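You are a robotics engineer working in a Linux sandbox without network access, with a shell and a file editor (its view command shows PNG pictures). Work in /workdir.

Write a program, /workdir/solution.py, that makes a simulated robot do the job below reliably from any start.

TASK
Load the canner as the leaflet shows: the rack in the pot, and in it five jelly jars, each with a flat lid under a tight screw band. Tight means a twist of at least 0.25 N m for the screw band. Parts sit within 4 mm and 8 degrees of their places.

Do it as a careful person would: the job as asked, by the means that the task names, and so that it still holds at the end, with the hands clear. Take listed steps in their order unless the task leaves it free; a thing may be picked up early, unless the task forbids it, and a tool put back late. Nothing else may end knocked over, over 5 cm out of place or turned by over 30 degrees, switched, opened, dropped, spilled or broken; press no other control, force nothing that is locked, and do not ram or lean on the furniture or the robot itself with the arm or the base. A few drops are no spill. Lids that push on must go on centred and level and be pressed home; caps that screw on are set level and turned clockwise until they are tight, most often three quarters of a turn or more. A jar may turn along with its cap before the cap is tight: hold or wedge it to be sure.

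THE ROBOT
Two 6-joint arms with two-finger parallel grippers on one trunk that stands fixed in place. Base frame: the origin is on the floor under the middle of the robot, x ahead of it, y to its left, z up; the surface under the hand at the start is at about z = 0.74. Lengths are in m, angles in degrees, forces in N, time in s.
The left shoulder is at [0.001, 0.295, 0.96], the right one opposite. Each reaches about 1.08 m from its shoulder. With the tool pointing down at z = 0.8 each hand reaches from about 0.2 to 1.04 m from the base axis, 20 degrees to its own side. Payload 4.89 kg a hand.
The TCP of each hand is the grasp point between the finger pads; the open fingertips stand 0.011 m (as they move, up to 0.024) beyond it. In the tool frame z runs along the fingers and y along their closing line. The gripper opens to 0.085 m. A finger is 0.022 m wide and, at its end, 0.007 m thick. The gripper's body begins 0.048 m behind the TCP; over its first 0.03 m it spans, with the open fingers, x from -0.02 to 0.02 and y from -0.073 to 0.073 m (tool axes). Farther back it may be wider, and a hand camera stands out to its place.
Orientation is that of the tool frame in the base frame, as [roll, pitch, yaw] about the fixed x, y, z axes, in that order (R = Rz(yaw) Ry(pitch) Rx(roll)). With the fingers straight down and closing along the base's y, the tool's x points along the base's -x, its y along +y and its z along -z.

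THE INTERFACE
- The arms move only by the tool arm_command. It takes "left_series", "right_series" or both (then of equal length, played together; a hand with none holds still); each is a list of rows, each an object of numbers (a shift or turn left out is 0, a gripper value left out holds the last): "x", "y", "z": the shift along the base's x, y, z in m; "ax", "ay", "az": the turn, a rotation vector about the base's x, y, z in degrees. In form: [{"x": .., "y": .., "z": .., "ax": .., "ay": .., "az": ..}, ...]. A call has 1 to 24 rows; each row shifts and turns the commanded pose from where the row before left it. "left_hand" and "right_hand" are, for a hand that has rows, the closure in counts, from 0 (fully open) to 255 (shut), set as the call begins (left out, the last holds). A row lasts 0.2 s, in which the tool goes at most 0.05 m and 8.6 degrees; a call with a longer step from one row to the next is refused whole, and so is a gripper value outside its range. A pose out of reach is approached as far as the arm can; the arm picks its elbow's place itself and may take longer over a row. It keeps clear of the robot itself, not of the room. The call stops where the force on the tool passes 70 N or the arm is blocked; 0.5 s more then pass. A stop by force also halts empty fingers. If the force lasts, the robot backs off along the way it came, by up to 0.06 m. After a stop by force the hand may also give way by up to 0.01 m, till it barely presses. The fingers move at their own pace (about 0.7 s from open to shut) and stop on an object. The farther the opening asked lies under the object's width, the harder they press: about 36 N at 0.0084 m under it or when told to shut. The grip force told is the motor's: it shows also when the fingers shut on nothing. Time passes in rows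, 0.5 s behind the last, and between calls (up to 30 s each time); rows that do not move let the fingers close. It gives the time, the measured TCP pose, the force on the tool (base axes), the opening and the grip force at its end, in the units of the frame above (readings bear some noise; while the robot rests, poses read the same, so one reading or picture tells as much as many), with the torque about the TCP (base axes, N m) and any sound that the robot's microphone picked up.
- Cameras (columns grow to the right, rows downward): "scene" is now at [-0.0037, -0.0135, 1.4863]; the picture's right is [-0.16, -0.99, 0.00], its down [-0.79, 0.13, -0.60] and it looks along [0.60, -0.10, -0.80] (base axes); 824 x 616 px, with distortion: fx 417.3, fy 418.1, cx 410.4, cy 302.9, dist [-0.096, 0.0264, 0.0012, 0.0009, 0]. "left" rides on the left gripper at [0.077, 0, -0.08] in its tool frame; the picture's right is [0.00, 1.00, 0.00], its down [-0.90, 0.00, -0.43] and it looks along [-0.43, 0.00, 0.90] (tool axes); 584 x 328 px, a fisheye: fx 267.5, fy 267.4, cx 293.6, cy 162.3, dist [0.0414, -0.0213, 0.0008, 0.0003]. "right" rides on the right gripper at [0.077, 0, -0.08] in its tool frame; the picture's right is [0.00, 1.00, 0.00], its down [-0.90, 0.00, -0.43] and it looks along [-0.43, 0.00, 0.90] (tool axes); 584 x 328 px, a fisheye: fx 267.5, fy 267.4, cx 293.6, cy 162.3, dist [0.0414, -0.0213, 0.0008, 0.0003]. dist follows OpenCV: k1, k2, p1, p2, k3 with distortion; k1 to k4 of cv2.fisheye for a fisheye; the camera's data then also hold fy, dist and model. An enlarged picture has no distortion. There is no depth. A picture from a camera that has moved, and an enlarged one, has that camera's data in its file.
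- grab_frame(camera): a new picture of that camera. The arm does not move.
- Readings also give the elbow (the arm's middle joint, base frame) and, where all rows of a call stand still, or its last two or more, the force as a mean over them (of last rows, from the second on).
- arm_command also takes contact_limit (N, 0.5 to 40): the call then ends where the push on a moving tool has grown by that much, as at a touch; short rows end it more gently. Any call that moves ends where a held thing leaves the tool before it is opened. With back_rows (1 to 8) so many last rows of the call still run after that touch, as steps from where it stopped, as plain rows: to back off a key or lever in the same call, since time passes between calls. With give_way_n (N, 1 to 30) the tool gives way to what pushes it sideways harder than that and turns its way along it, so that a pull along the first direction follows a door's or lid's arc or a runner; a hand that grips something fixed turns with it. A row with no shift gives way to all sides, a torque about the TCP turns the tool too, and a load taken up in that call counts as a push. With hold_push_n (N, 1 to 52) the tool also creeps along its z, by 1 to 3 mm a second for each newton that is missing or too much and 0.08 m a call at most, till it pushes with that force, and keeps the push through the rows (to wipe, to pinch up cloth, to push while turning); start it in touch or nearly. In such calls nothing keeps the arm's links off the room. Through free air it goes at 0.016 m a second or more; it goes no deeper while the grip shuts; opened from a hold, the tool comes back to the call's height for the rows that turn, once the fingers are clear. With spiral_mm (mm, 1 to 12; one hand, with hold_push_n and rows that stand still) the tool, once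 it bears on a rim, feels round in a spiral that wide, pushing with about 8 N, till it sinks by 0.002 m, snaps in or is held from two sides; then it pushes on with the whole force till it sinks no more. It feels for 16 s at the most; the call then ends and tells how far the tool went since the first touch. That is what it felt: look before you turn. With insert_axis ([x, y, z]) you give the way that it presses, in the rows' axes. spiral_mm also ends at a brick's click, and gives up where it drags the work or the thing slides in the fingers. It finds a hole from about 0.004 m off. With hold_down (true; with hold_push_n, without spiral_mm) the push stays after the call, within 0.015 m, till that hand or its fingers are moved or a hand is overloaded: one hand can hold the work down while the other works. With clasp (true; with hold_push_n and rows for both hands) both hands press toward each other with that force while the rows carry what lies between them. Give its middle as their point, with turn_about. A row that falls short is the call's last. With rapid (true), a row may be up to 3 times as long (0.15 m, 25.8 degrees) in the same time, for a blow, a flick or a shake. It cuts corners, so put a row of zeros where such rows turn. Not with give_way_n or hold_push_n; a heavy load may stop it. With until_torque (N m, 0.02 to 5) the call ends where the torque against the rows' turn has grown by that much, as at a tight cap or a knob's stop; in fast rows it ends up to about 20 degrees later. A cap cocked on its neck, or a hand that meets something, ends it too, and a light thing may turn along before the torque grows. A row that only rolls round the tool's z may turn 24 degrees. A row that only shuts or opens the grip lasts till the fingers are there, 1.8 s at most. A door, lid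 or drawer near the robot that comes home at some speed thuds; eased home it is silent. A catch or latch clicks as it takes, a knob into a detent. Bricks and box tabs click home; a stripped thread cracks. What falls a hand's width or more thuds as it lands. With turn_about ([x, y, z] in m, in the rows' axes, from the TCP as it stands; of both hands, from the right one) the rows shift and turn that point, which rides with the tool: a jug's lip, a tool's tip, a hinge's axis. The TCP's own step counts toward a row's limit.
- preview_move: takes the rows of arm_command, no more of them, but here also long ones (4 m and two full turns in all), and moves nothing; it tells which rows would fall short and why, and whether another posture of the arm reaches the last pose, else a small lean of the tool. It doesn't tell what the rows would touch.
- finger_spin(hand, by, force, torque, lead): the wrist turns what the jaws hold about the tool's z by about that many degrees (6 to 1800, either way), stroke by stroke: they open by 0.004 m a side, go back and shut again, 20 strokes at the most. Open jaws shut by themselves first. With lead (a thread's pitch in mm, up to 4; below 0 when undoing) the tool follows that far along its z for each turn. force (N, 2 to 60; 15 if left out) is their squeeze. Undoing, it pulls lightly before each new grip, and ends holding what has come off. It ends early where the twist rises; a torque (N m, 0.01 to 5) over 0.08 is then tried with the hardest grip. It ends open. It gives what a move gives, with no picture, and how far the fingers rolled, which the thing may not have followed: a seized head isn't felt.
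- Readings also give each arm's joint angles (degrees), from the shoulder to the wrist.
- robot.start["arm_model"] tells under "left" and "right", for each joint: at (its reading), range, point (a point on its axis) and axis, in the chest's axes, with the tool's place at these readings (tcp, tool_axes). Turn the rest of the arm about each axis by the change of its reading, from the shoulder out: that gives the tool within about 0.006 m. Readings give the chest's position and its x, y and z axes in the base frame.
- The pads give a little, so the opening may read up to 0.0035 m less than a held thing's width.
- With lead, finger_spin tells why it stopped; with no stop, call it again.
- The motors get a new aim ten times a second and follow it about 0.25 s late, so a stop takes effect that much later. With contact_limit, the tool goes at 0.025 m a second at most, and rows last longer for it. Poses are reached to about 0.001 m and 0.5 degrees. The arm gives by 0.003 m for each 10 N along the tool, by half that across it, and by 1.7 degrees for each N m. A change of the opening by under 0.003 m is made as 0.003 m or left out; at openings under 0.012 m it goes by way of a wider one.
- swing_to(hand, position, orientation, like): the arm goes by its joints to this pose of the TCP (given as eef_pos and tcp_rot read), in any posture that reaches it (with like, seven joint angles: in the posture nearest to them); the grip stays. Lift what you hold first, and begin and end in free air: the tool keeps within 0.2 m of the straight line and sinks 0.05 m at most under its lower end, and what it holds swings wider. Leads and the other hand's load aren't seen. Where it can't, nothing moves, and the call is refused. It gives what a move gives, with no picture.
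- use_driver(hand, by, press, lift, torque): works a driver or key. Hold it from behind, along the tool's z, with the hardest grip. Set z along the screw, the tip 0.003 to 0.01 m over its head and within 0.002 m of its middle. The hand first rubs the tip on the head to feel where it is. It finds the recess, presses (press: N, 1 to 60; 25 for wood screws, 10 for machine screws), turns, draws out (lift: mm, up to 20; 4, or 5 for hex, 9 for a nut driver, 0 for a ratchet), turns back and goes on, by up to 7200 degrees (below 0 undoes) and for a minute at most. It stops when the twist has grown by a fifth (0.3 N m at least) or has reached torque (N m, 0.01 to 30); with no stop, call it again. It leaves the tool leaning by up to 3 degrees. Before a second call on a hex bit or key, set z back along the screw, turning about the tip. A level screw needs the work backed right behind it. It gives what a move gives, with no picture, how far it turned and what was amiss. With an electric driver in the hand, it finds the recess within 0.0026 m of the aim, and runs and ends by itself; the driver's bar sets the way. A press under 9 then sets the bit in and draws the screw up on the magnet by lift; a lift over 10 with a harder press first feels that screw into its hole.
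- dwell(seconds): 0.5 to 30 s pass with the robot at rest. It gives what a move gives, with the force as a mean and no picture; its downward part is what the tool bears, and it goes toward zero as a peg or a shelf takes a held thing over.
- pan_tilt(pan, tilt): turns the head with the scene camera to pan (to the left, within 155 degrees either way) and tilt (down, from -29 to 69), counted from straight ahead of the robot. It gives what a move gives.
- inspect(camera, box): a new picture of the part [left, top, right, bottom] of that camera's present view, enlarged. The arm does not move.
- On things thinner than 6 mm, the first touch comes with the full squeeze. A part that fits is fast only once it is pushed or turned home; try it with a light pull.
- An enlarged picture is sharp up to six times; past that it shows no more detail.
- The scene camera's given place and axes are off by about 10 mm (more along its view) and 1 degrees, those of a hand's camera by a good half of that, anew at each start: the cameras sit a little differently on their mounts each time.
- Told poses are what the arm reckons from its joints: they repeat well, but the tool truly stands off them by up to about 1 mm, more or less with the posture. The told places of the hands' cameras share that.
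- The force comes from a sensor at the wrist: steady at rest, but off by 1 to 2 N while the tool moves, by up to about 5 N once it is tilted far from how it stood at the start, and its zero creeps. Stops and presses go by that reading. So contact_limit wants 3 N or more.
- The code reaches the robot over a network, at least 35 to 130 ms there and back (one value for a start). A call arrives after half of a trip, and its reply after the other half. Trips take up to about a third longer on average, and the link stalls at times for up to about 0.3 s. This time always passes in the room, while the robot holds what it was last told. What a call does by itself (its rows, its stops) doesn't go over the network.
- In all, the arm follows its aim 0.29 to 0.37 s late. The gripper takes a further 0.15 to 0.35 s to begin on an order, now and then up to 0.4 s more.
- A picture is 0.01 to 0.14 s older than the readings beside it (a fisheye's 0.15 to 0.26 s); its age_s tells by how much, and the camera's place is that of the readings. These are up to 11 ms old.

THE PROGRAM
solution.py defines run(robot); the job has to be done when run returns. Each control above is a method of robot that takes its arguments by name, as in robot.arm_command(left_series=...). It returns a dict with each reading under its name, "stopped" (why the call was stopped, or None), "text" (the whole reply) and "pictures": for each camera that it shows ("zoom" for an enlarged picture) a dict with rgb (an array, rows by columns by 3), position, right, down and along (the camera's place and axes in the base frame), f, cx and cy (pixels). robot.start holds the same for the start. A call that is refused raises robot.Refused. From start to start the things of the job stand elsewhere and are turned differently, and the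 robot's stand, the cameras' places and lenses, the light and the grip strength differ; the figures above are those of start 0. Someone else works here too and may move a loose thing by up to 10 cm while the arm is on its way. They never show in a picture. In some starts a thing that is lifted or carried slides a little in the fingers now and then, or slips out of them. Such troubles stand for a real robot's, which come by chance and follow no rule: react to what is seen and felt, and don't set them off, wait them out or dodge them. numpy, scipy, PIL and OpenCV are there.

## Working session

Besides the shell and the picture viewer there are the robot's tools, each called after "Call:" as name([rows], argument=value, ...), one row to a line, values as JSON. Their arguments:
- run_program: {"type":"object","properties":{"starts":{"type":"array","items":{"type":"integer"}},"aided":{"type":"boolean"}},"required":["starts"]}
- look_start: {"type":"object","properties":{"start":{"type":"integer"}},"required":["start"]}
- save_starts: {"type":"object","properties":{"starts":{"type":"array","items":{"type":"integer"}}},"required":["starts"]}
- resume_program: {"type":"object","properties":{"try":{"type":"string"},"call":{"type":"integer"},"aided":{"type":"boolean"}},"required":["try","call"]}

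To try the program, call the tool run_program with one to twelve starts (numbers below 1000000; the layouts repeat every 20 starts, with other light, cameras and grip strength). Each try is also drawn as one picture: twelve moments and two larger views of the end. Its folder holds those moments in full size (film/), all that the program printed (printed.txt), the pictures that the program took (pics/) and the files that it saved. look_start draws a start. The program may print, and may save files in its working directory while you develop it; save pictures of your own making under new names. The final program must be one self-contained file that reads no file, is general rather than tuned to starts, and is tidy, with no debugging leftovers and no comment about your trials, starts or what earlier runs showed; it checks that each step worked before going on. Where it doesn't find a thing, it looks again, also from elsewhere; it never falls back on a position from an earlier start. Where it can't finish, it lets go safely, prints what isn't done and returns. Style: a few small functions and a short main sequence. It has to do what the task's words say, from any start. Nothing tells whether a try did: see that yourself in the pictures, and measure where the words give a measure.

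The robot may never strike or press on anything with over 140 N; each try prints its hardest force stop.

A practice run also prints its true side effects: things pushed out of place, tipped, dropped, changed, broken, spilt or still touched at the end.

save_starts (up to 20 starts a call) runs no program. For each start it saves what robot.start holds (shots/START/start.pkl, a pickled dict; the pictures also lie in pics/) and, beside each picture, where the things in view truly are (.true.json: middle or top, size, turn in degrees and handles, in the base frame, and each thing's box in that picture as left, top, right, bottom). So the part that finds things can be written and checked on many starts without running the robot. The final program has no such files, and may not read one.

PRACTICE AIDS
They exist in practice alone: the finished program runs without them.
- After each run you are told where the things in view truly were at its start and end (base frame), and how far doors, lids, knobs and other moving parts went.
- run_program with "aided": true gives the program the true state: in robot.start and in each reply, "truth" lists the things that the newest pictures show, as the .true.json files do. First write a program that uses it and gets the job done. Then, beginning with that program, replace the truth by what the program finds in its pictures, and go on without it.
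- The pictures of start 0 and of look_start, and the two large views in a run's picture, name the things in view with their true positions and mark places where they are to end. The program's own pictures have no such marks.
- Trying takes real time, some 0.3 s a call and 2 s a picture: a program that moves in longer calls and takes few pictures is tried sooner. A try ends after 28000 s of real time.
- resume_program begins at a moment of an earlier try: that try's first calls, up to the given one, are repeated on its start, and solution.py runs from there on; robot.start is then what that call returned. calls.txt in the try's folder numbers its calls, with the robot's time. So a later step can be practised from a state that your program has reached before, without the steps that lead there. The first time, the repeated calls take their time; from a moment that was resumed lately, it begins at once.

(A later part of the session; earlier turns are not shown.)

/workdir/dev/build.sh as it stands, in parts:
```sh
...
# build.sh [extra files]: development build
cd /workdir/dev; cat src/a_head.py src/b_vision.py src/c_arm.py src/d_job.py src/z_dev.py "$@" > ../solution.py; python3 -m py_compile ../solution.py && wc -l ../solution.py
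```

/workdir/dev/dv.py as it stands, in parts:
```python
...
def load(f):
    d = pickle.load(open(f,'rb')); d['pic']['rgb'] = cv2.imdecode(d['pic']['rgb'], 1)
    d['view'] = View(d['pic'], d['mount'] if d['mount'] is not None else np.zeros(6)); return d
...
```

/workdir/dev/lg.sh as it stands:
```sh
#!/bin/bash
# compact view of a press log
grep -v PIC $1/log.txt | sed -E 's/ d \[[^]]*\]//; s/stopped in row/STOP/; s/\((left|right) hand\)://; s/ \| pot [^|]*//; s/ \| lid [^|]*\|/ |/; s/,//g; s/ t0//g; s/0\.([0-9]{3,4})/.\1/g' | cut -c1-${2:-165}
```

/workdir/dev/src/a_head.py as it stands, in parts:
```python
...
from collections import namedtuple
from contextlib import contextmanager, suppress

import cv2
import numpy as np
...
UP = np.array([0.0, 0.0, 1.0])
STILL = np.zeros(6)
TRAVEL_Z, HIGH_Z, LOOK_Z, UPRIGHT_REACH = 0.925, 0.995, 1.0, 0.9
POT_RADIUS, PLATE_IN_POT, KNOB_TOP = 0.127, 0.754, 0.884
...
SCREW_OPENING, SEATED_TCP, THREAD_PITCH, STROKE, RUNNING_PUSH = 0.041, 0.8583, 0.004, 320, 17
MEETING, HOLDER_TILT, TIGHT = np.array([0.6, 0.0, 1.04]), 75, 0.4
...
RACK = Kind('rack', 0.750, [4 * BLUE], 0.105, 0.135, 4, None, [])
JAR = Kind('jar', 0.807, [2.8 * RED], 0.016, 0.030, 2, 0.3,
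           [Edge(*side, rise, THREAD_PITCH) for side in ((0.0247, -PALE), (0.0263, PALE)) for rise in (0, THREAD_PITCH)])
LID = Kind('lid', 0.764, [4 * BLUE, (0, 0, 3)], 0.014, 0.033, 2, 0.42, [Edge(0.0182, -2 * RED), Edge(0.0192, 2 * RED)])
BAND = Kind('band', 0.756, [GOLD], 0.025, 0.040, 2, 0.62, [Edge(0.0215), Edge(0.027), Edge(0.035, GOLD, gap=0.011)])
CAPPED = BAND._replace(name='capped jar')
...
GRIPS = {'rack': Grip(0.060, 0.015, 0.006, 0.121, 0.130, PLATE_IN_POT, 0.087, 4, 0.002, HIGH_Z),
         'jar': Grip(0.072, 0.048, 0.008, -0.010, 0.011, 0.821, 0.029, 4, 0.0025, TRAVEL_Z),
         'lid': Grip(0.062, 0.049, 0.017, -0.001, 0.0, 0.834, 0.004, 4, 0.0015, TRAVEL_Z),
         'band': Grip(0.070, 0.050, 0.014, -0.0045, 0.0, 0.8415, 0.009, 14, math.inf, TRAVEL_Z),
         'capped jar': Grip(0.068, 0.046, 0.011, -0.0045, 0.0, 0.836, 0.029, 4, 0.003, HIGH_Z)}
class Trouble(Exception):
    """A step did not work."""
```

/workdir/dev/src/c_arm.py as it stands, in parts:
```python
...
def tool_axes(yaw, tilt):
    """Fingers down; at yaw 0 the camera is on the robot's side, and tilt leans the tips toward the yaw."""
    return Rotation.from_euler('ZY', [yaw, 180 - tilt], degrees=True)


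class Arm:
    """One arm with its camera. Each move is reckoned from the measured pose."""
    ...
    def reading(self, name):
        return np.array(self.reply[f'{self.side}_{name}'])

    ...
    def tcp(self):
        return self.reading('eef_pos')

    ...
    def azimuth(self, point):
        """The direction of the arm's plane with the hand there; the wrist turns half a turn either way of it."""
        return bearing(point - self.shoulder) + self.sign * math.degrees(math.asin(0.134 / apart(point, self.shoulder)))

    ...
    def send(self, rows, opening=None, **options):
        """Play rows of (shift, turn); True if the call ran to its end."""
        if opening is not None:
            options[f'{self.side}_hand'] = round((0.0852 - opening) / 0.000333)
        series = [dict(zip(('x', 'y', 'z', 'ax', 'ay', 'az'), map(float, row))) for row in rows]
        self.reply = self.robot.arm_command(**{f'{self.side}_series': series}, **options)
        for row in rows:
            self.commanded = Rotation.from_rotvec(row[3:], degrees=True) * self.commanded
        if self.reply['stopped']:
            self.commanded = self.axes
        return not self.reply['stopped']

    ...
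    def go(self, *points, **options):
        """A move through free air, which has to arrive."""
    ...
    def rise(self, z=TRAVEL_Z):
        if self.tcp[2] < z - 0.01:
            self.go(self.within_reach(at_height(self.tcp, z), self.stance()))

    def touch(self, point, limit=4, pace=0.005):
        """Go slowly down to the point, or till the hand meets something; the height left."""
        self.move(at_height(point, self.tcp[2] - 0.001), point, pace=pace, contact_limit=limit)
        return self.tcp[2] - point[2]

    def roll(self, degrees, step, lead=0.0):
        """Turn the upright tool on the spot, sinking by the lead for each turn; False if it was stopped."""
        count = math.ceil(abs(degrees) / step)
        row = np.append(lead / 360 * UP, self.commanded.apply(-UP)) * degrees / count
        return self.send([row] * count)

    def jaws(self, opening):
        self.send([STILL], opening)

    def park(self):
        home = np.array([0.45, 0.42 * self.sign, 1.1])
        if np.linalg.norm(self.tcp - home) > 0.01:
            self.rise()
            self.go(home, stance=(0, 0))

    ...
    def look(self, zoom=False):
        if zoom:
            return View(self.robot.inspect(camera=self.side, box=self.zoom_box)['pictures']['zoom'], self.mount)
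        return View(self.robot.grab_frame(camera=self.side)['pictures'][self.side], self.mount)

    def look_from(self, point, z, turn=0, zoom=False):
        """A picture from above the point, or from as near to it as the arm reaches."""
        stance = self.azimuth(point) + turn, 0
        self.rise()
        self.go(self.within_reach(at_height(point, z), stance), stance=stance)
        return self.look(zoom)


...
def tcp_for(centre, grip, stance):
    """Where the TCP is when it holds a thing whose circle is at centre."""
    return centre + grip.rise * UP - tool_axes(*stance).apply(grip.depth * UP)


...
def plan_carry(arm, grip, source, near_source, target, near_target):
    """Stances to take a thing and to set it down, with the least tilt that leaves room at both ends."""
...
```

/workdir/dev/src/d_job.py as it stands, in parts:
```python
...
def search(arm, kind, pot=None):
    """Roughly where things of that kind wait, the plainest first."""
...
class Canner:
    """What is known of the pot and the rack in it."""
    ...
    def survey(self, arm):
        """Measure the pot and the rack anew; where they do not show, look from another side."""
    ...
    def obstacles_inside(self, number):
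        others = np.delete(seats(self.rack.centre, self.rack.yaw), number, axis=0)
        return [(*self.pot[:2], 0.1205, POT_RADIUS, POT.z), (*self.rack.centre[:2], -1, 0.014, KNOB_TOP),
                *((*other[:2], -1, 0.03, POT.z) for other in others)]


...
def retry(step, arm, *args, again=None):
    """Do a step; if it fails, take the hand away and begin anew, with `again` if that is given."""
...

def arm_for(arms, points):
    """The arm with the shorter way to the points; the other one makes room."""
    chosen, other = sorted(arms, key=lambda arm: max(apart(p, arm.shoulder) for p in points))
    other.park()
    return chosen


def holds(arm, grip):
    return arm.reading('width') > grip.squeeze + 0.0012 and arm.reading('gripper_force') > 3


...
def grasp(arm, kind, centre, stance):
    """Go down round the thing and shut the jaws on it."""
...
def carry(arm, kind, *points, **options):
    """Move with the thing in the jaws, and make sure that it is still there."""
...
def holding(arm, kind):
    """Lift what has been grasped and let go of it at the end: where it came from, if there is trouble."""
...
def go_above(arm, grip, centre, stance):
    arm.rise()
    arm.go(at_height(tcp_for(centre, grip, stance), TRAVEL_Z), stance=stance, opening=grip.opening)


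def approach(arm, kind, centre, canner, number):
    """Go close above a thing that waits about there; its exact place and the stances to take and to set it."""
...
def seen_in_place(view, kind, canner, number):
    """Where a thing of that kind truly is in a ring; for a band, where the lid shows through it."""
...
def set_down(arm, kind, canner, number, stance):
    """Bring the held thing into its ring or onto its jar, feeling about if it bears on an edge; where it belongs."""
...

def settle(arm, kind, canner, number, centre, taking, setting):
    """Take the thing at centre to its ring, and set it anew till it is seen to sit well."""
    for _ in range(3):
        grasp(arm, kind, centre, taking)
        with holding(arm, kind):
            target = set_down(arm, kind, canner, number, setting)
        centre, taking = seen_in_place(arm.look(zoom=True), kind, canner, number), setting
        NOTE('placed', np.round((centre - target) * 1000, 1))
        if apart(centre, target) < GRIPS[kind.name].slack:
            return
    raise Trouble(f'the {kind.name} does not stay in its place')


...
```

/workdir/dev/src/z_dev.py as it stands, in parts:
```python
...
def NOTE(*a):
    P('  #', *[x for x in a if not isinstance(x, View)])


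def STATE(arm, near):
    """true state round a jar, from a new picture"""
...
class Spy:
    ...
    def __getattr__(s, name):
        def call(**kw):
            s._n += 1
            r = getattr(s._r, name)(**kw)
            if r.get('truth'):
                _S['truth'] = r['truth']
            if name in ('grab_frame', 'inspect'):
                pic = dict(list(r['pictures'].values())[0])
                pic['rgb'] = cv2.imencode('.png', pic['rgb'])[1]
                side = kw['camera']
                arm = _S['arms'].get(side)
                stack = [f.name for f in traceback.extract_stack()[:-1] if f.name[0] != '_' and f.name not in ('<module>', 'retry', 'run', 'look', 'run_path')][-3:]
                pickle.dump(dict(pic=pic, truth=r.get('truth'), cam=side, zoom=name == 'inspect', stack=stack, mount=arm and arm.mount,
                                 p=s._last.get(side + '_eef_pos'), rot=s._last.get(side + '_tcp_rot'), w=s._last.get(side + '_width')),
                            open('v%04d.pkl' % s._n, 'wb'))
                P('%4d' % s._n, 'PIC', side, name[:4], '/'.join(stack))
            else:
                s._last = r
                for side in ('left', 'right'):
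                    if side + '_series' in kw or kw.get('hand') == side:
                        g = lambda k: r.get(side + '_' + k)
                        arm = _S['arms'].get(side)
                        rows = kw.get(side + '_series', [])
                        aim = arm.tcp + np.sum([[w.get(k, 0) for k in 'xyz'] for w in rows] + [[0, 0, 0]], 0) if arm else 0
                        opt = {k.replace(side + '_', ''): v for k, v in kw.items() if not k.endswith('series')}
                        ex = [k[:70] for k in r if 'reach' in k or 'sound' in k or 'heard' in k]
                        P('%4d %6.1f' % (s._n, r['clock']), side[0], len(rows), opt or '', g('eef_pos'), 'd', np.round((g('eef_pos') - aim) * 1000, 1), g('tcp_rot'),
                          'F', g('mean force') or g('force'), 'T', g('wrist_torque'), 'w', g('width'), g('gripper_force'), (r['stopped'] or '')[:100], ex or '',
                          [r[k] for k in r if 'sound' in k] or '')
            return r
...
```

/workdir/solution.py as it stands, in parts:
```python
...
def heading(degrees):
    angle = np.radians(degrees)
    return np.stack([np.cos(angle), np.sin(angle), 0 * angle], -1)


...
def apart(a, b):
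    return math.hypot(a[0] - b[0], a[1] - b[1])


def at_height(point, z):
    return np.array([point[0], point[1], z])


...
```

```bash
cd /workdir; dev/lg.sh runs/023_start0 200
```

```text
   4  109.2 l 1 {'hand': 46} [.5583 -.1621 .8477] [-179.8 0.3 -100.1] F [-0.16 -0.24 0.69] T [0.05 -0.04 0.01] w .0699 0.2   
   5  110.5 l 3  [.5581 -.1618 .9257] [179.7 0.3 -100.1] F [0.6 -0.1 0.1] T [0.0 0.08 0.01] w .0699 0.1   
   6  112.0 r 4  [.4496 -.4195 1.0999] [-179.7 0.0 -179.8] F [0.6 -0.1 -0.4] T [0.02 0.08 -0.01] w .0621 0.2   
   7  115.7 l 15  [.6508 -.0628 .9992] [-179.9 -0.1 150.9] F [-0.3 -0.6 0.5] T [0.08 -0.04 0.01] w .0705 0.1   
     fit rack [ .6125 -.1195  .754 ] 4.1 171 err [-4.5 -7.5  0. ] 0.1
   9  118.7 l 10  [.6161 -.1121 .9254] [179.8 -0.2 -138.7] F [0.4 0.0 1.2] T [0.0 0.07 0.01] w .0699 0.0   
     fit rack [ .6211 -.1188  .754 ] 3.9 154 err [ 4.1 -6.8  0. ] -0.1
  11  123.6 l 20  [.6163 -.112 .9252] [-179.6 0.1 71.2] F [0.1 0.2 0.4] T [-0.02 0.0 0.01] w .0705 0.1   
     fit rack [ .611  -.1101  .754 ] 4.1 168 err [-6.   1.9  0. ] 0.1
  13  126.6 l 10  [.5898 -.1528 .926] [179.5 0.0 142.9] F [0.2 0.1 0.2] T [-0.02 0.04 0.0] w .0705 0.0   
     fit rack [ .6128 -.1176  .754 ] 3.9 157 err [-4.2 -5.6  0. ] -0.1
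     mount [ 5.1 -1.6  1.7] [-0.44  0.38  0.06] misfit 0.2
  15  128.8 l 3  [.6168 -.1119 1.0] [-179.6 0.0 146.4] F [0.1 -0.4 0.7] T [0.08 0.01 0.01] w .0705 0.0   
     fit pot {'window': .015} [ .617  -.1123  .841 ] sup 0.48 spot [1.69] err(awaysidez) [ 0.2 -0.2  0.5] tilt 0
     handles 94.0 err 0
     fit rack [ .6171 -.1129  .754 ] 4.1 172 err [ 0.1 -0.9  0. ] 0.1
  17  133.9 l 21  [.5565 -.1646 .9243] [179.9 0.1 -59.4] F [0.1 0.9 0.9] T [-0.13 0.0 0.01] w .0705 0.1   
     fit lid  [ .5582 -.162   .834 ] sup 0.94 spot [1.69] err(awaysidez) [-0.1 -0.2  0. ] tilt 0
  # banded [.942]
  19  135.4 l 3 {'hand': 133} [.5585 -.1615 .8698] [179.9 0.1 -59.5] F [-0.1 0.0 0.9] T [0.0 -0.04 0.03] w .0411 0.0   
  20  136.7 l 4 {'contact_limit': 4} [.5585 -.1628 .8632] [179.9 0.1 -59.5] F [-0.4 0.1 1.5] T [0.01 -0.06 0.02] w .0411 0.2 STOP 4  the force on the tool changed by as much as was asked; the commande
  21  138.5 l 2  [.5583 -.163 .8631] [179.9 0.0 -59.4] F [-0.3 -1.8 9.2] T [-0.11 -0.13 0.01] w .0399 0.0   
  22  139.6 l 2  [.5581 -.1632 .863] [-180.0 0.1 -59.4] F [0.6 -0.8 22.0] T [0.0 -0.07 0.01] w .0384 3.2   
  23  140.7 l 2  [.5583 -.1632 .863] [179.9 0.2 -59.5] F [-0.5 0.0 18.7] T [0.07 0.07 0.02] w .0384 3.2   
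  24  144.6 l 16  [.5583 -.1627 .8597] [-179.8 0.3 -19.2] F [1.8 -0.2 18.3] T [0.0 -0.07 0.04] w .0384 2.4   
  # height 4.9 left 1.4 twist 0.04
  25  145.7 l 2  [.5584 -.1628 .8601] [-179.8 0.2 -19.7] F [-0.3 0.7 5.8] T [0.01 0.06 0.02] w .0372 0.0   
  26  146.8 l 2  [.5583 -.1629 .8602] [-179.8 0.3 -19.7] F [0.3 0.2 0.4] T [-0.02 0.05 0.01] w .0411 0.2 STOP 2  the held thing left the tool; the commanded pose is now the measured o  
  27  148.0 l 2  [.5584 -.1619 .8704] [-179.8 0.2 -19.7] F [-0.2 -0.5 0.5] T [0.07 -0.04 0.0] w .0411 0.1   
  28  151.7 l 15  [.558 -.1623 .8707] [179.7 0.1 -58.2] F [0.3 -0.1 0.2] T [0.02 0.04 0.01] w .0411 0.1   
   TRUE jar [.558 -.163 .793] y-105 | band [.558 -.163 0.83] y30| rack [.617 -.112 .814] y-86 REL 135
  30  152.9 l 2 {'hand': 133} [.5578 -.162 .8702] [-179.6 0.2 -59.4] F [-0.3 -0.2 0.7] T [0.02 -0.04 0.03] w .0411 0.1   
  31  154.4 l 4 {'contact_limit': 4} [.5593 -.1617 .8598] [179.7 0.1 -59.4] F [0.0 0.0 2.0] T [-0.01 -0.01 0.01] w .0411 0.1 STOP 4  the force on the tool changed by as much as was asked; the commande
  32  156.2 l 2  [.5587 -.1616 .8579] [179.7 0.2 -59.4] F [0.6 -1.2 10.0] T [0.0 0.02 0.0] w .0492 1.1   
  33  157.3 l 2  [.5592 -.1611 .8594] [179.7 0.1 -59.4] F [0.5 1.3 18.1] T [0.15 -0.16 0.02] w .0399 2.9   
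  34  160.7 l 10  [.5592 -.1617 .8585] [-180.0 -0.2 120.9] F [-0.4 -0.2 0.7] T [0.02 -0.06 0.0] w .0405 0.0 STOP 10  the held thing left the tool; the commanded pose is now the measured   
  # height 1.5 left 0.2 twist 0.0
  35  161.8 l 2  [.5589 -.1627 .8707] [-179.9 -0.2 120.8] F [0.2 0.2 -0.2] T [-0.02 0.04 0.0] w .0408 0.1   
  36  162.7 l 1  [.5589 -.1626 .8706] [-179.9 -0.2 121.9] F [-0.1 0.3 0.1] T [-0.02 -0.01 0.0] w .0408 0.1   
   TRUE jar [.558 -.162 .793] y-150 | band [.558 -.162 .828] y-149| rack [.617 -.112 .814] y-86 REL 1
  38  164.1 l 3  [.5586 -.1622 .9253] [-179.9 -0.2 121.8] F [-0.1 0.3 0.0] T [-0.04 -0.02 0.0] w .0408 0.1   
  39  166.9 l 10 {'hand': 52} [.5583 -.163 .9248] [179.9 0.0 55.6] F [0.1 0.1 0.6] T [-0.03 0.02 0.0] w .0675 0.0   
     fit lid  [ .5584 -.1633  .834 ] sup 0.96 spot [1.69] err(awaysidez) [0.7 1.1 0. ] tilt 0
  # banded [.8948]
  41  168.3 l 3 {'hand': 52} [.5582 -.163 .8607] [179.8 0.0 55.7] F [0.1 0.2 0.8] T [-0.03 0.02 0.01] w .0675 0.0   
  42  170.0 l 5 {'contact_limit': 4} [.5581 -.1636 .8428] [179.8 0.0 55.7] F [-0.1 -0.1 1.0] T [0.04 -0.03 0.03] w .0675 0.1   
  43  171.5 l 1 {'hand': 118} [.5581 -.1635 .843] [-179.7 0.2 55.7] F [-0.32 -0.25 1.05] T [0.06 -0.02 0.02] w .0591 35.9   
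  44  173.2 l 5  [.558 -.1633 .9948] [179.9 0.0 55.7] F [0.0 0.1 -2.1] T [-0.02 0.0 0.01] w .0591 36.0   
  45  174.9 l 5  [.6004 .0003 1.0466] [179.9 0.0 43.2] F [0.1 -0.3 -2.5] T [0.05 0.01 0.01] w .0591 35.9   
  46  177.9 r 11 {'hand': 1} [.5363 -.0328 1.0116] [179.9 74.9 -153.6] F [0.5 2.1 -3.3] T [0.11 -0.35 -0.23] w .0852 0.0   
  47  179.4 r 4  [.5962 -.0014 .994] [179.4 75.0 -154.1] F [-0.1 2.4 -3.7] T [0.1 -0.39 -0.3] w .0852 0.1   
  48  180.9 r 1 {'hand': 118} [.5962 -.0016 .994] [179.3 75.0 -154.2] F [0.11 2.12 -3.62] T [0.13 -0.26 -0.26] w .0573 35.9   
   TRUE jar [.602 .001 .996] y-162 t1 | band [.601 .001 1.032] y-162 t1| rack [.617 -.112 .814] y-86 REL 0
   holder [ 26.7  33.8   0.  120.4 229.2  90.2   0.2] [ .268  -.3083  1.3129]
  51  182.9 l 24 {'until_torque': 0.4 'turn_about': [-.00040000000000006697 -.0003 -0.0]} [.6004 -.0003 1.0463] [-180.0 0.0 38.4] F [0.3 -0.1 -2.9] T [0.03 0.14 0.13] w .0591 36.1 STOP 4  the torque g
clock: 182.9
left_eef_pos: [.6004 -.0003 1.0463]
left_tcp_rot: [-180.0 0.0 38.4]
left_force: [0.3 -0.1 -2.9]
left_wrist_torque: [0.03 0.14 0.13]
left_width: .0591
left_gripper_force: 36.1
left_joint angles: [26.6 25.5 0.0 72.6 98.0 90.0 -115.0]
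left_elbow: [.2209 .332 1.3429]
right_eef_pos: [.5964 -.0015 .9939]
right_tcp_rot: [179.2 74.9 -155.3]
right_force: [0.2 2.2 -3.3]
right_wrist_torque: [0.15 -0.47 -0.42]
right_width: .0573
right_gripper_force: 35.6
right_joint angles: [27.2 33.9 0.0 120.2 228.9 91.6 0.6]
right_elbow: [.2671 -.3061 1.3129]
left joints allow a turn about the tool's z of: [60.0 -290.0]
chest position: [.0001 -.0001 .9598]
chest axes: [[1.0 0.0 -.0001] [0.0 1.0 .0001] [.0001 -.0001 1.0]]
head pan tilt: [-9.3 52.9]
STOP 4  the torque grew by the amount asked; the commanded pose is now 
   TRUE jar [.602 .001 .996] y-163 | band [.602 .001 1.032] y-166| rack [.617 -.112 .814] y-86 REL -3
  53  184.4 l 2 {'turn_about': [-.00040000000000006697 -.0003 -0.0]} [.6006 -.0005 1.0463] [-180.0 0.1 36.2] F [-0.2 -0.7 -2.9] T [0.06 0.03 0.69] w .0591 35.6   
    holder T [0.05 -0.38 -1.01] [0.5 3.1 -3.3]
  54  185.5 l 2 {'turn_about': [-.00040000000000006697 -.0003 -0.0]} [.6007 -.0002 1.0464] [-179.9 0.1 32.8] F [-0.2 0.0 -2.3] T [-0.01 -0.02 0.56] w .0591 35.7   
    holder T [0.14 -0.4 -0.93] [0.2 2.8 -3.7]
  55  186.6 l 2 {'turn_about': [-.00040000000000006697 -.0003 -0.0]} [.6008 .0001 1.0464] [-179.9 0.2 29.9] F [-0.3 -0.2 -2.6] T [0.05 0.02 0.46] w .0591 35.6   
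    holder T [0.11 -0.39 -0.8] [0.4 2.6 -3.7]
   TRUE jar [.602 .001 .996] y-164 | band [.602 .001 1.031] y-169| rack [.617 -.112 .814] y-86 REL -5
  57  188.0 r 1 {'hand': 1} [.5963 -.0013 .9938] [179.1 74.9 -155.2] F [0.22 2.79 -3.75] T [0.09 -0.38 -0.34] w .0852 0.0   
  58  189.3 r 3  [.5357 -.0319 1.0127] [179.1 74.9 -155.3] F [0.7 2.6 -4.1] T [0.13 -0.42 -0.27] w .0852 0.0   
  59  192.4 r 11  [.4493 -.4202 1.0997] [179.7 0.1 -179.5] F [0.3 0.3 -0.2] T [-0.04 0.05 0.01] w .0852 0.1   
  60  194.1 l 5  [.5569 -.1641 .9947] [-179.9 -0.1 55.4] F [0.0 0.0 -2.3] T [0.01 0.02 0.01] w .0591 36.1   
     fit capped jar {'window': .006 'free_height': True} [ .5576 -.1638  .9873] sup 0.87 spot [1.69] err(awaysidez) [ 0.9  0.2 -0.7] tilt 1
  # in hand [ 0.7  0.3 -0.9]
     fit pot  [ .6168 -.1126  .841 ] sup 0.33 spot [1.69] err(awaysidez) [ 0.3 -0.6  0.5] tilt 0
     fit rack [ .6175 -.1128  .754 ] 4.1 135 err [ 0.5 -0.8  0. ] 0.1
  63  196.0 l 4  [.5575 -.1628 .8775] [-179.9 -0.1 55.3] F [0.2 0.2 -2.1] T [-0.03 0.03 0.03] w .0591 36.1   
  64  199.4 l 15 {'contact_limit': 4} [.5572 -.1631 .8438] [179.7 -0.3 55.3] F [0.1 -0.2 -1.7] T [0.05 0.04 0.02] w .0591 35.4 STOP 14  the force on the tool changed by as much as was asked; the comma
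  # left [0.1 0.1 0.4]
  65  200.7 l 1 {'hand': 52} [.5572 -.1632 .8438] [179.7 -0.3 55.3] F [0.08 -0.09 0.15] T [0.06 0.02 0.03] w .0681 0.0   
  66  202.0 l 3  [.557 -.1629 .9249] [-180.0 -0.1 55.3] F [0.0 -0.3 -0.1] T [0.06 -0.01 0.01] w .0681 0.1   
     fit lid  [ .5585 -.1637  .834 ] sup 0.96 spot [1.69] err(awaysidez) [0.2 0.8 0. ] tilt 0
  # banded [.8948]
  # placed [ 0.7 -0.7  0. ]
   TRUE jar [.558 -.162 .793] y-138 | band [.558 -.162 .828] y-143| rack [.618 -.112 .814] y-86 REL -5
real time 548.0787379741669 cpu 2.378006308
```

View /workdir/runs/023_start0/film.png

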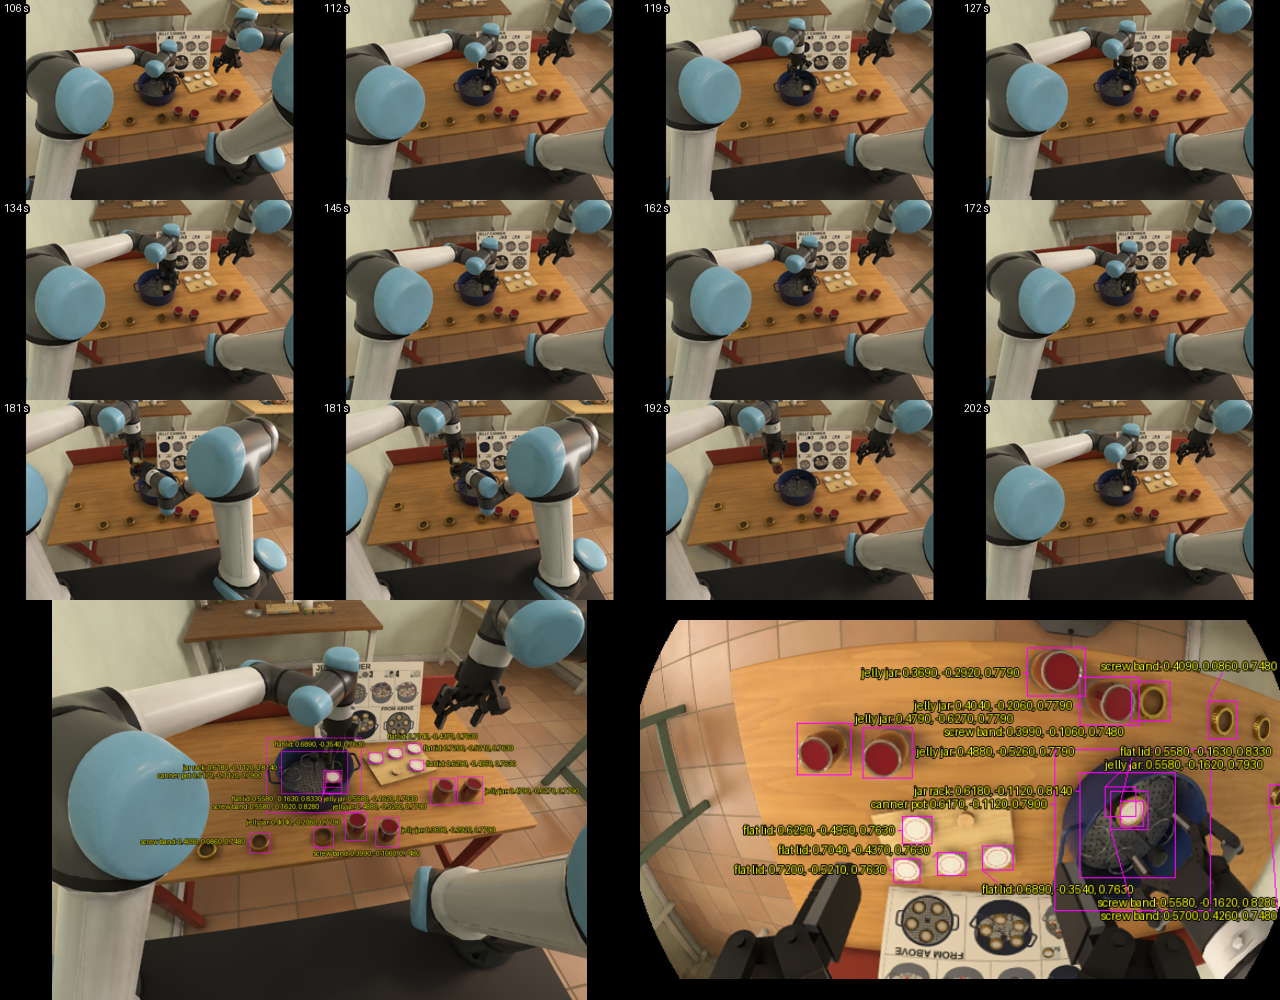

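```bash
cd /workdir; python3 - <<'EOF'
import pickle,glob,cv2,numpy as np,re
L=open('runs/021_start3/log.txt').read().split('\n')
ns=[int(L[i-1].split()[0]) for i,l in enumerate(L) if '# plan lid' in l]
print(ns)
ims=[]
for n in ns[:1]+ns[2:3]:
    for k in (n,)+tuple(m for m in range(n+1,n+5) if glob.glob(f'runs/021_start3/v{m:04d}.pkl'))[:1]:
        d=pickle.load(open(f'runs/021_start3/v{k:04d}.pkl','rb'))
        im=cv2.imdecode(d['pic']['rgb'],1)[...,::-1]; ims.append(cv2.resize(im,(int(im.shape[1]*400/im.shape[0]),400)))
cv2.imwrite('/tmp/m.png',np.vstack([np.hstack(ims[:2]),np.hstack(ims[2:])]))
EOF
```

```text
[152, 168, 184, 200, 216]
```

View /tmp/m.png

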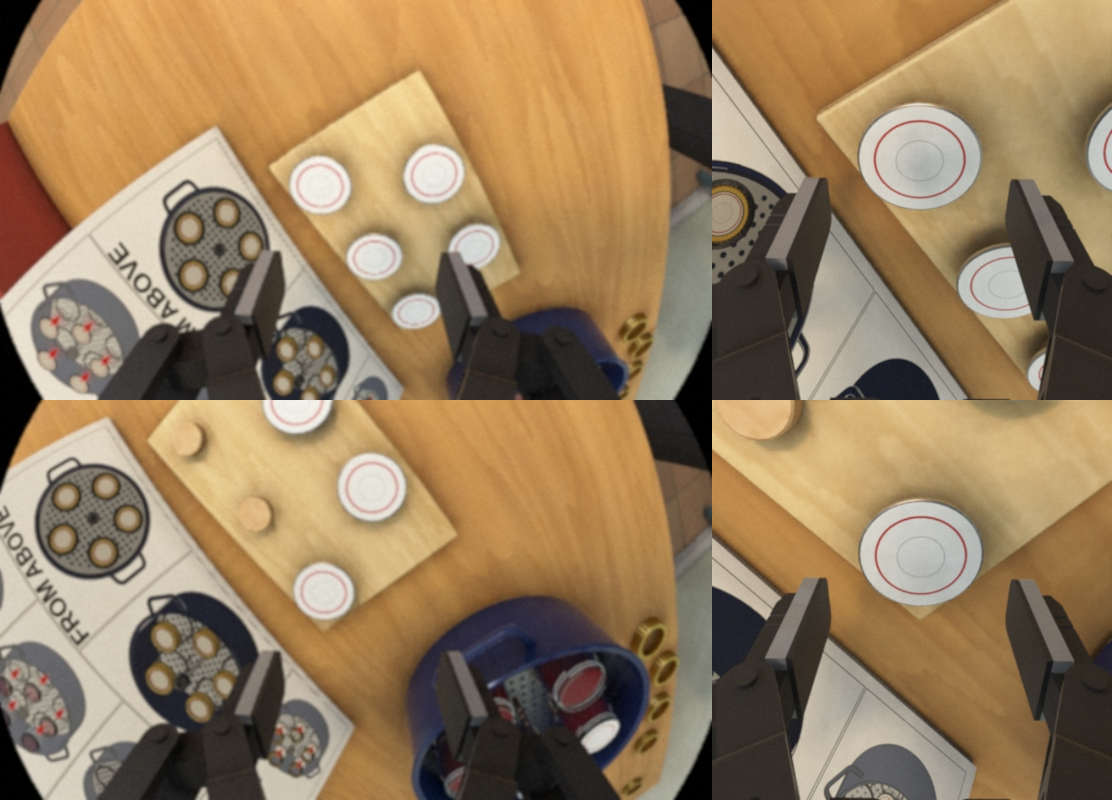

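```bash
cd /workdir/dev; python3 - <<'EOF'
p='src/a_head.py'; s=open(p).read()
s=s.replace("75, 0.4\n","75, 0.34\n")
open(p,'w').write(s)

p='src/d_job.py'; s=open(p).read()
i=s.index("def settle(")
s=s[:i]+'''def settle(arm, kind, canner, number, centre, taking, setting, meanwhile=None):
    """Take the thing at centre to its ring, and set it anew till it is seen to sit well."""
    for _ in range(3):
        grasp(arm, kind, centre, taking)
        with holding(arm, kind):
            if meanwhile:
                meanwhile()
            target = set_down(arm, kind, canner, number, setting)
        centre, taking = seen_in_place(arm.look(zoom=True), kind, canner, number), setting
        NOTE('placed', np.round((centre - target) * 1000, 1)); STATE(arm, centre)
        if apart(centre, target) < GRIPS[kind.name].slack:
            return
    raise Trouble(f'the {kind.name} does not stay in its place')


def resettle(arm, kind, canner, number, meanwhile=None):
    """Lift a thing that is at its ring already, and set it down again."""
    grip, seat, inside = GRIPS[kind.name], canner.seat(number, kind), canner.obstacles_inside(number)
    stance, _ = plan_carry(arm, grip, seat, inside, seat, inside)
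    NOTE('plan', kind.name, number, np.round(stance))
    go_above(arm, grip, seat, stance)
    centre = seen_in_place(arm.look(zoom=True), kind, canner, number)
    settle(arm, kind, canner, number, centre, stance, stance, meanwhile)


def place(arm, kind, canner, number, stock):
    """Fetch a jar, a lid or a band for a ring, from the next of the places where such things were seen."""
    stock += [] if stock else search(arm, kind, canner.pot)
    settle(arm, kind, canner, number, *approach(arm, kind, stock.pop(0), canner, number))


def place_again(arm, kind, canner, number, stock):
    """After a mishap, see first how the canner stands and whether the thing has come to its ring all the same."""
    canner.survey(arm)
    view = arm.look_from(canner.seat(number, kind), TRAVEL_Z, zoom=True)
    try:
        seen_in_place(view, kind, canner, number)
    except Trouble:
        return place(arm, kind, canner, number, stock)
    if kind is not BAND:
        resettle(arm, kind, canner, number)


# ---------------------------------------------------------------- screwing

def press(arm, push, unloaded):
    """Bring the downward push to that force, offsetting how the wrist gives outward under it."""
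    plane = arm.azimuth(arm.tcp)
    per_newton = np.append(-0.000085 * heading(plane) - 0.00045 * UP, 0.03 * heading(plane + 90))
    for _ in range(3):
        missing = push - arm.reading('force')[2] + unloaded
        if abs(missing) < 4 or not arm.send([per_newton * missing]):
            break


def run_down(arm, canner, number):
    """Turn a band down its thread with the fingertips on its top; round it they have no room to turn."""
    view = arm.look_from(canner.seat(number, BAND), TRAVEL_Z, STROKE / 2, zoom=True)
    seated = at_height(seen_in_place(view, BAND, canner, number), SEATED_TCP)
    wound = arm.azimuth(seated) + STROKE / 2
    for _ in range(4):
        arm.go(seated + 0.012 * UP, stance=(wound, 0), opening=SCREW_OPENING)
        unloaded = arm.reading('force')[2]
        height = arm.touch(seated - 0.003 * UP) - 0.003
        turn = np.clip(360 * height / THREAD_PITCH + 60, 60, STROKE)
        press(arm, RUNNING_PUSH, unloaded)
        arm.roll(-turn, 20, THREAD_PITCH)
        is_down = turn < STROKE and arm.tcp[2] < SEATED_TCP + 0.001
        NOTE('height', round(height * 1000, 1), 'left', round((arm.tcp[2] - SEATED_TCP) * 1000, 1), 'twist', arm.reading('wrist_torque')[2])
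        press(arm, 0, unloaded)
        arm.rise(SEATED_TCP + 0.015)
        STATE(arm, seated)
        if is_down:
            return
        arm.roll(wound - arm.stance()[0], 22)
    raise Trouble('a band does not run down its thread')


def twist(arm, holder):
    """Bring the jar to the other hand, which holds its body while the band is turned tight."""
    grip = GRIPS[CAPPED.name]
    stance, level = (arm.azimuth(MEETING) - 110 * arm.sign, arm.stance()[1]), (holder.azimuth(MEETING), HOLDER_TILT)
    carry(arm, CAPPED, tcp_for(MEETING, grip, stance), stance=stance)
    body, back = MEETING - 0.046 * UP - 0.004 * heading(level[0]), tool_axes(*level).apply(-0.07 * UP)
    try:
        holder.go(body + back, stance=level, opening=WIDE_OPEN)
        holder.go(body, pace=0.025)
        holder.jaws(grip.squeeze)
        if not (holds(arm, grip) and holds(holder, grip)):
            raise Trouble('the hands do not both hold the jar')
        row = np.append(THREAD_PITCH / 360 * UP, UP) * -2
        arm.send([row] * 24, until_torque=TIGHT, turn_about=at_height(MEETING - arm.tcp, 0).tolist())
        NOTE('twist', arm.reply['stopped'], arm.reading('wrist_torque')); STATE(arm, MEETING)
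        if 'torque' not in (arm.reply['stopped'] or ''):
            raise Trouble('a band does not take the twist')
    finally:
        holder.jaws(WIDE_OPEN)
        holder.go(holder.tcp + back)
        holder.park()


def screw_on(arm, holder, canner, number):
    run_down(arm, canner, number)
    resettle(arm, CAPPED, canner, number, meanwhile=lambda: twist(arm, holder))


def screw_on_again(arm, holder, canner, number):
    canner.survey(arm)
    screw_on(arm, holder, canner, number)


# ---------------------------------------------------------------- the job

def put_rack(arms, canner):
    arm, other = share_out(arms, search(arms[0], RACK)[:1])
    retry(load_rack, arm, canner, arms)
    retry(centre_rack, arm, canner)
    arm.park()
    retry(calibrate, other, canner.rack.centre)


def put_five(kind, arms, canner):
    stock = search(arms[kind is not BAND], kind, canner.pot)
    arm, _ = share_out(arms, stock[:5])
    for number in range(5):
        retry(place, arm, kind, canner, number, stock, again=place_again)


def tighten_bands(arms, canner):
    for number in range(5):
        arm, holder = share_out(arms, [canner.seat(number, BAND)])
        retry(screw_on, arm, holder, canner, number, again=screw_on_again)


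def check_rack(arms, canner):
    retry(centre_rack, share_out(arms, [canner.pot])[0], canner)


def run(robot):
    arms, canner = (Arm(robot, 'left'), Arm(robot, 'right')), Canner()
    steps = [('rack into the pot', put_rack),
             ('jars into the rack', partial(put_five, JAR)),
             ('lids onto the jars', partial(put_five, LID)),
             ('bands onto the lids', partial(put_five, BAND)),
             ('bands tight', tighten_bands),
             ('rack checked', check_rack)]
    try:
        while steps:
            for arm in arms:
                arm.park()
            steps[0][1](arms, canner)
            print('Done:', steps.pop(0)[0])
    except (Trouble, robot.Refused) as trouble:
        print(f'Stopped: {trouble}. Not done:', ', '.join(name for name, _ in steps))
    for arm in arms:
        with suppress(Trouble, robot.Refused):
            arm.park()
'''
s=s.replace('''def arm_for(arms, points):
    """The arm with the shorter way to the points; the other one makes room."""
    chosen, other = sorted(arms, key=lambda arm: max(apart(p, arm.shoulder) for p in points))
    other.park()
    return chosen
''','''def share_out(arms, points):
    """The arm with the shorter way to the points, and the other one, which makes room."""
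    chosen, other = sorted(arms, key=lambda arm: max(apart(p, arm.shoulder) for p in points))
    other.park()
    return chosen, other
''')
open(p,'w').write(s)
p='src/a_head.py'; s=open(p).read()
s=s.replace("from contextlib import contextmanager, suppress\n","from contextlib import contextmanager, suppress\nfrom functools import partial\n")
s=s.replace("TRAVEL_Z, HIGH_Z, LOOK_Z, UPRIGHT_REACH = 0.925, 0.995, 1.0, 0.9","TRAVEL_Z, HIGH_Z, LOOK_Z, UPRIGHT_REACH, WIDE_OPEN = 0.925, 0.995, 1.0, 0.9, 0.0852")
open(p,'w').write(s)
p='src/c_arm.py'; s=open(p).read()
s=s.replace("round((0.0852 - opening)","round((WIDE_OPEN - opening)")
s=s.replace("if self.tcp[2] < z - 0.01:","if self.tcp[2] < z - 0.008:")
open(p,'w').write(s)
p='src/z_dev.py'; s=open(p).read()
s=s.replace("            s._n += 1\n","            s._n += 1\n            if s._last['clock'] > 1150: raise RuntimeError('dev time guard')\n")
open(p,'w').write(s)
EOF
grep -n "overviews\|def search" -A0 src/d_job.py; ./build.sh; python3 -m pyflakes ../solution.py 2>&1 | head
```

```text
5:def overviews(arm):
--
28:def search(arm, kind, pot=None):
--
30:    for view in overviews(arm):
1057 ../solution.py
python3.13: No module named pyflakes
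```

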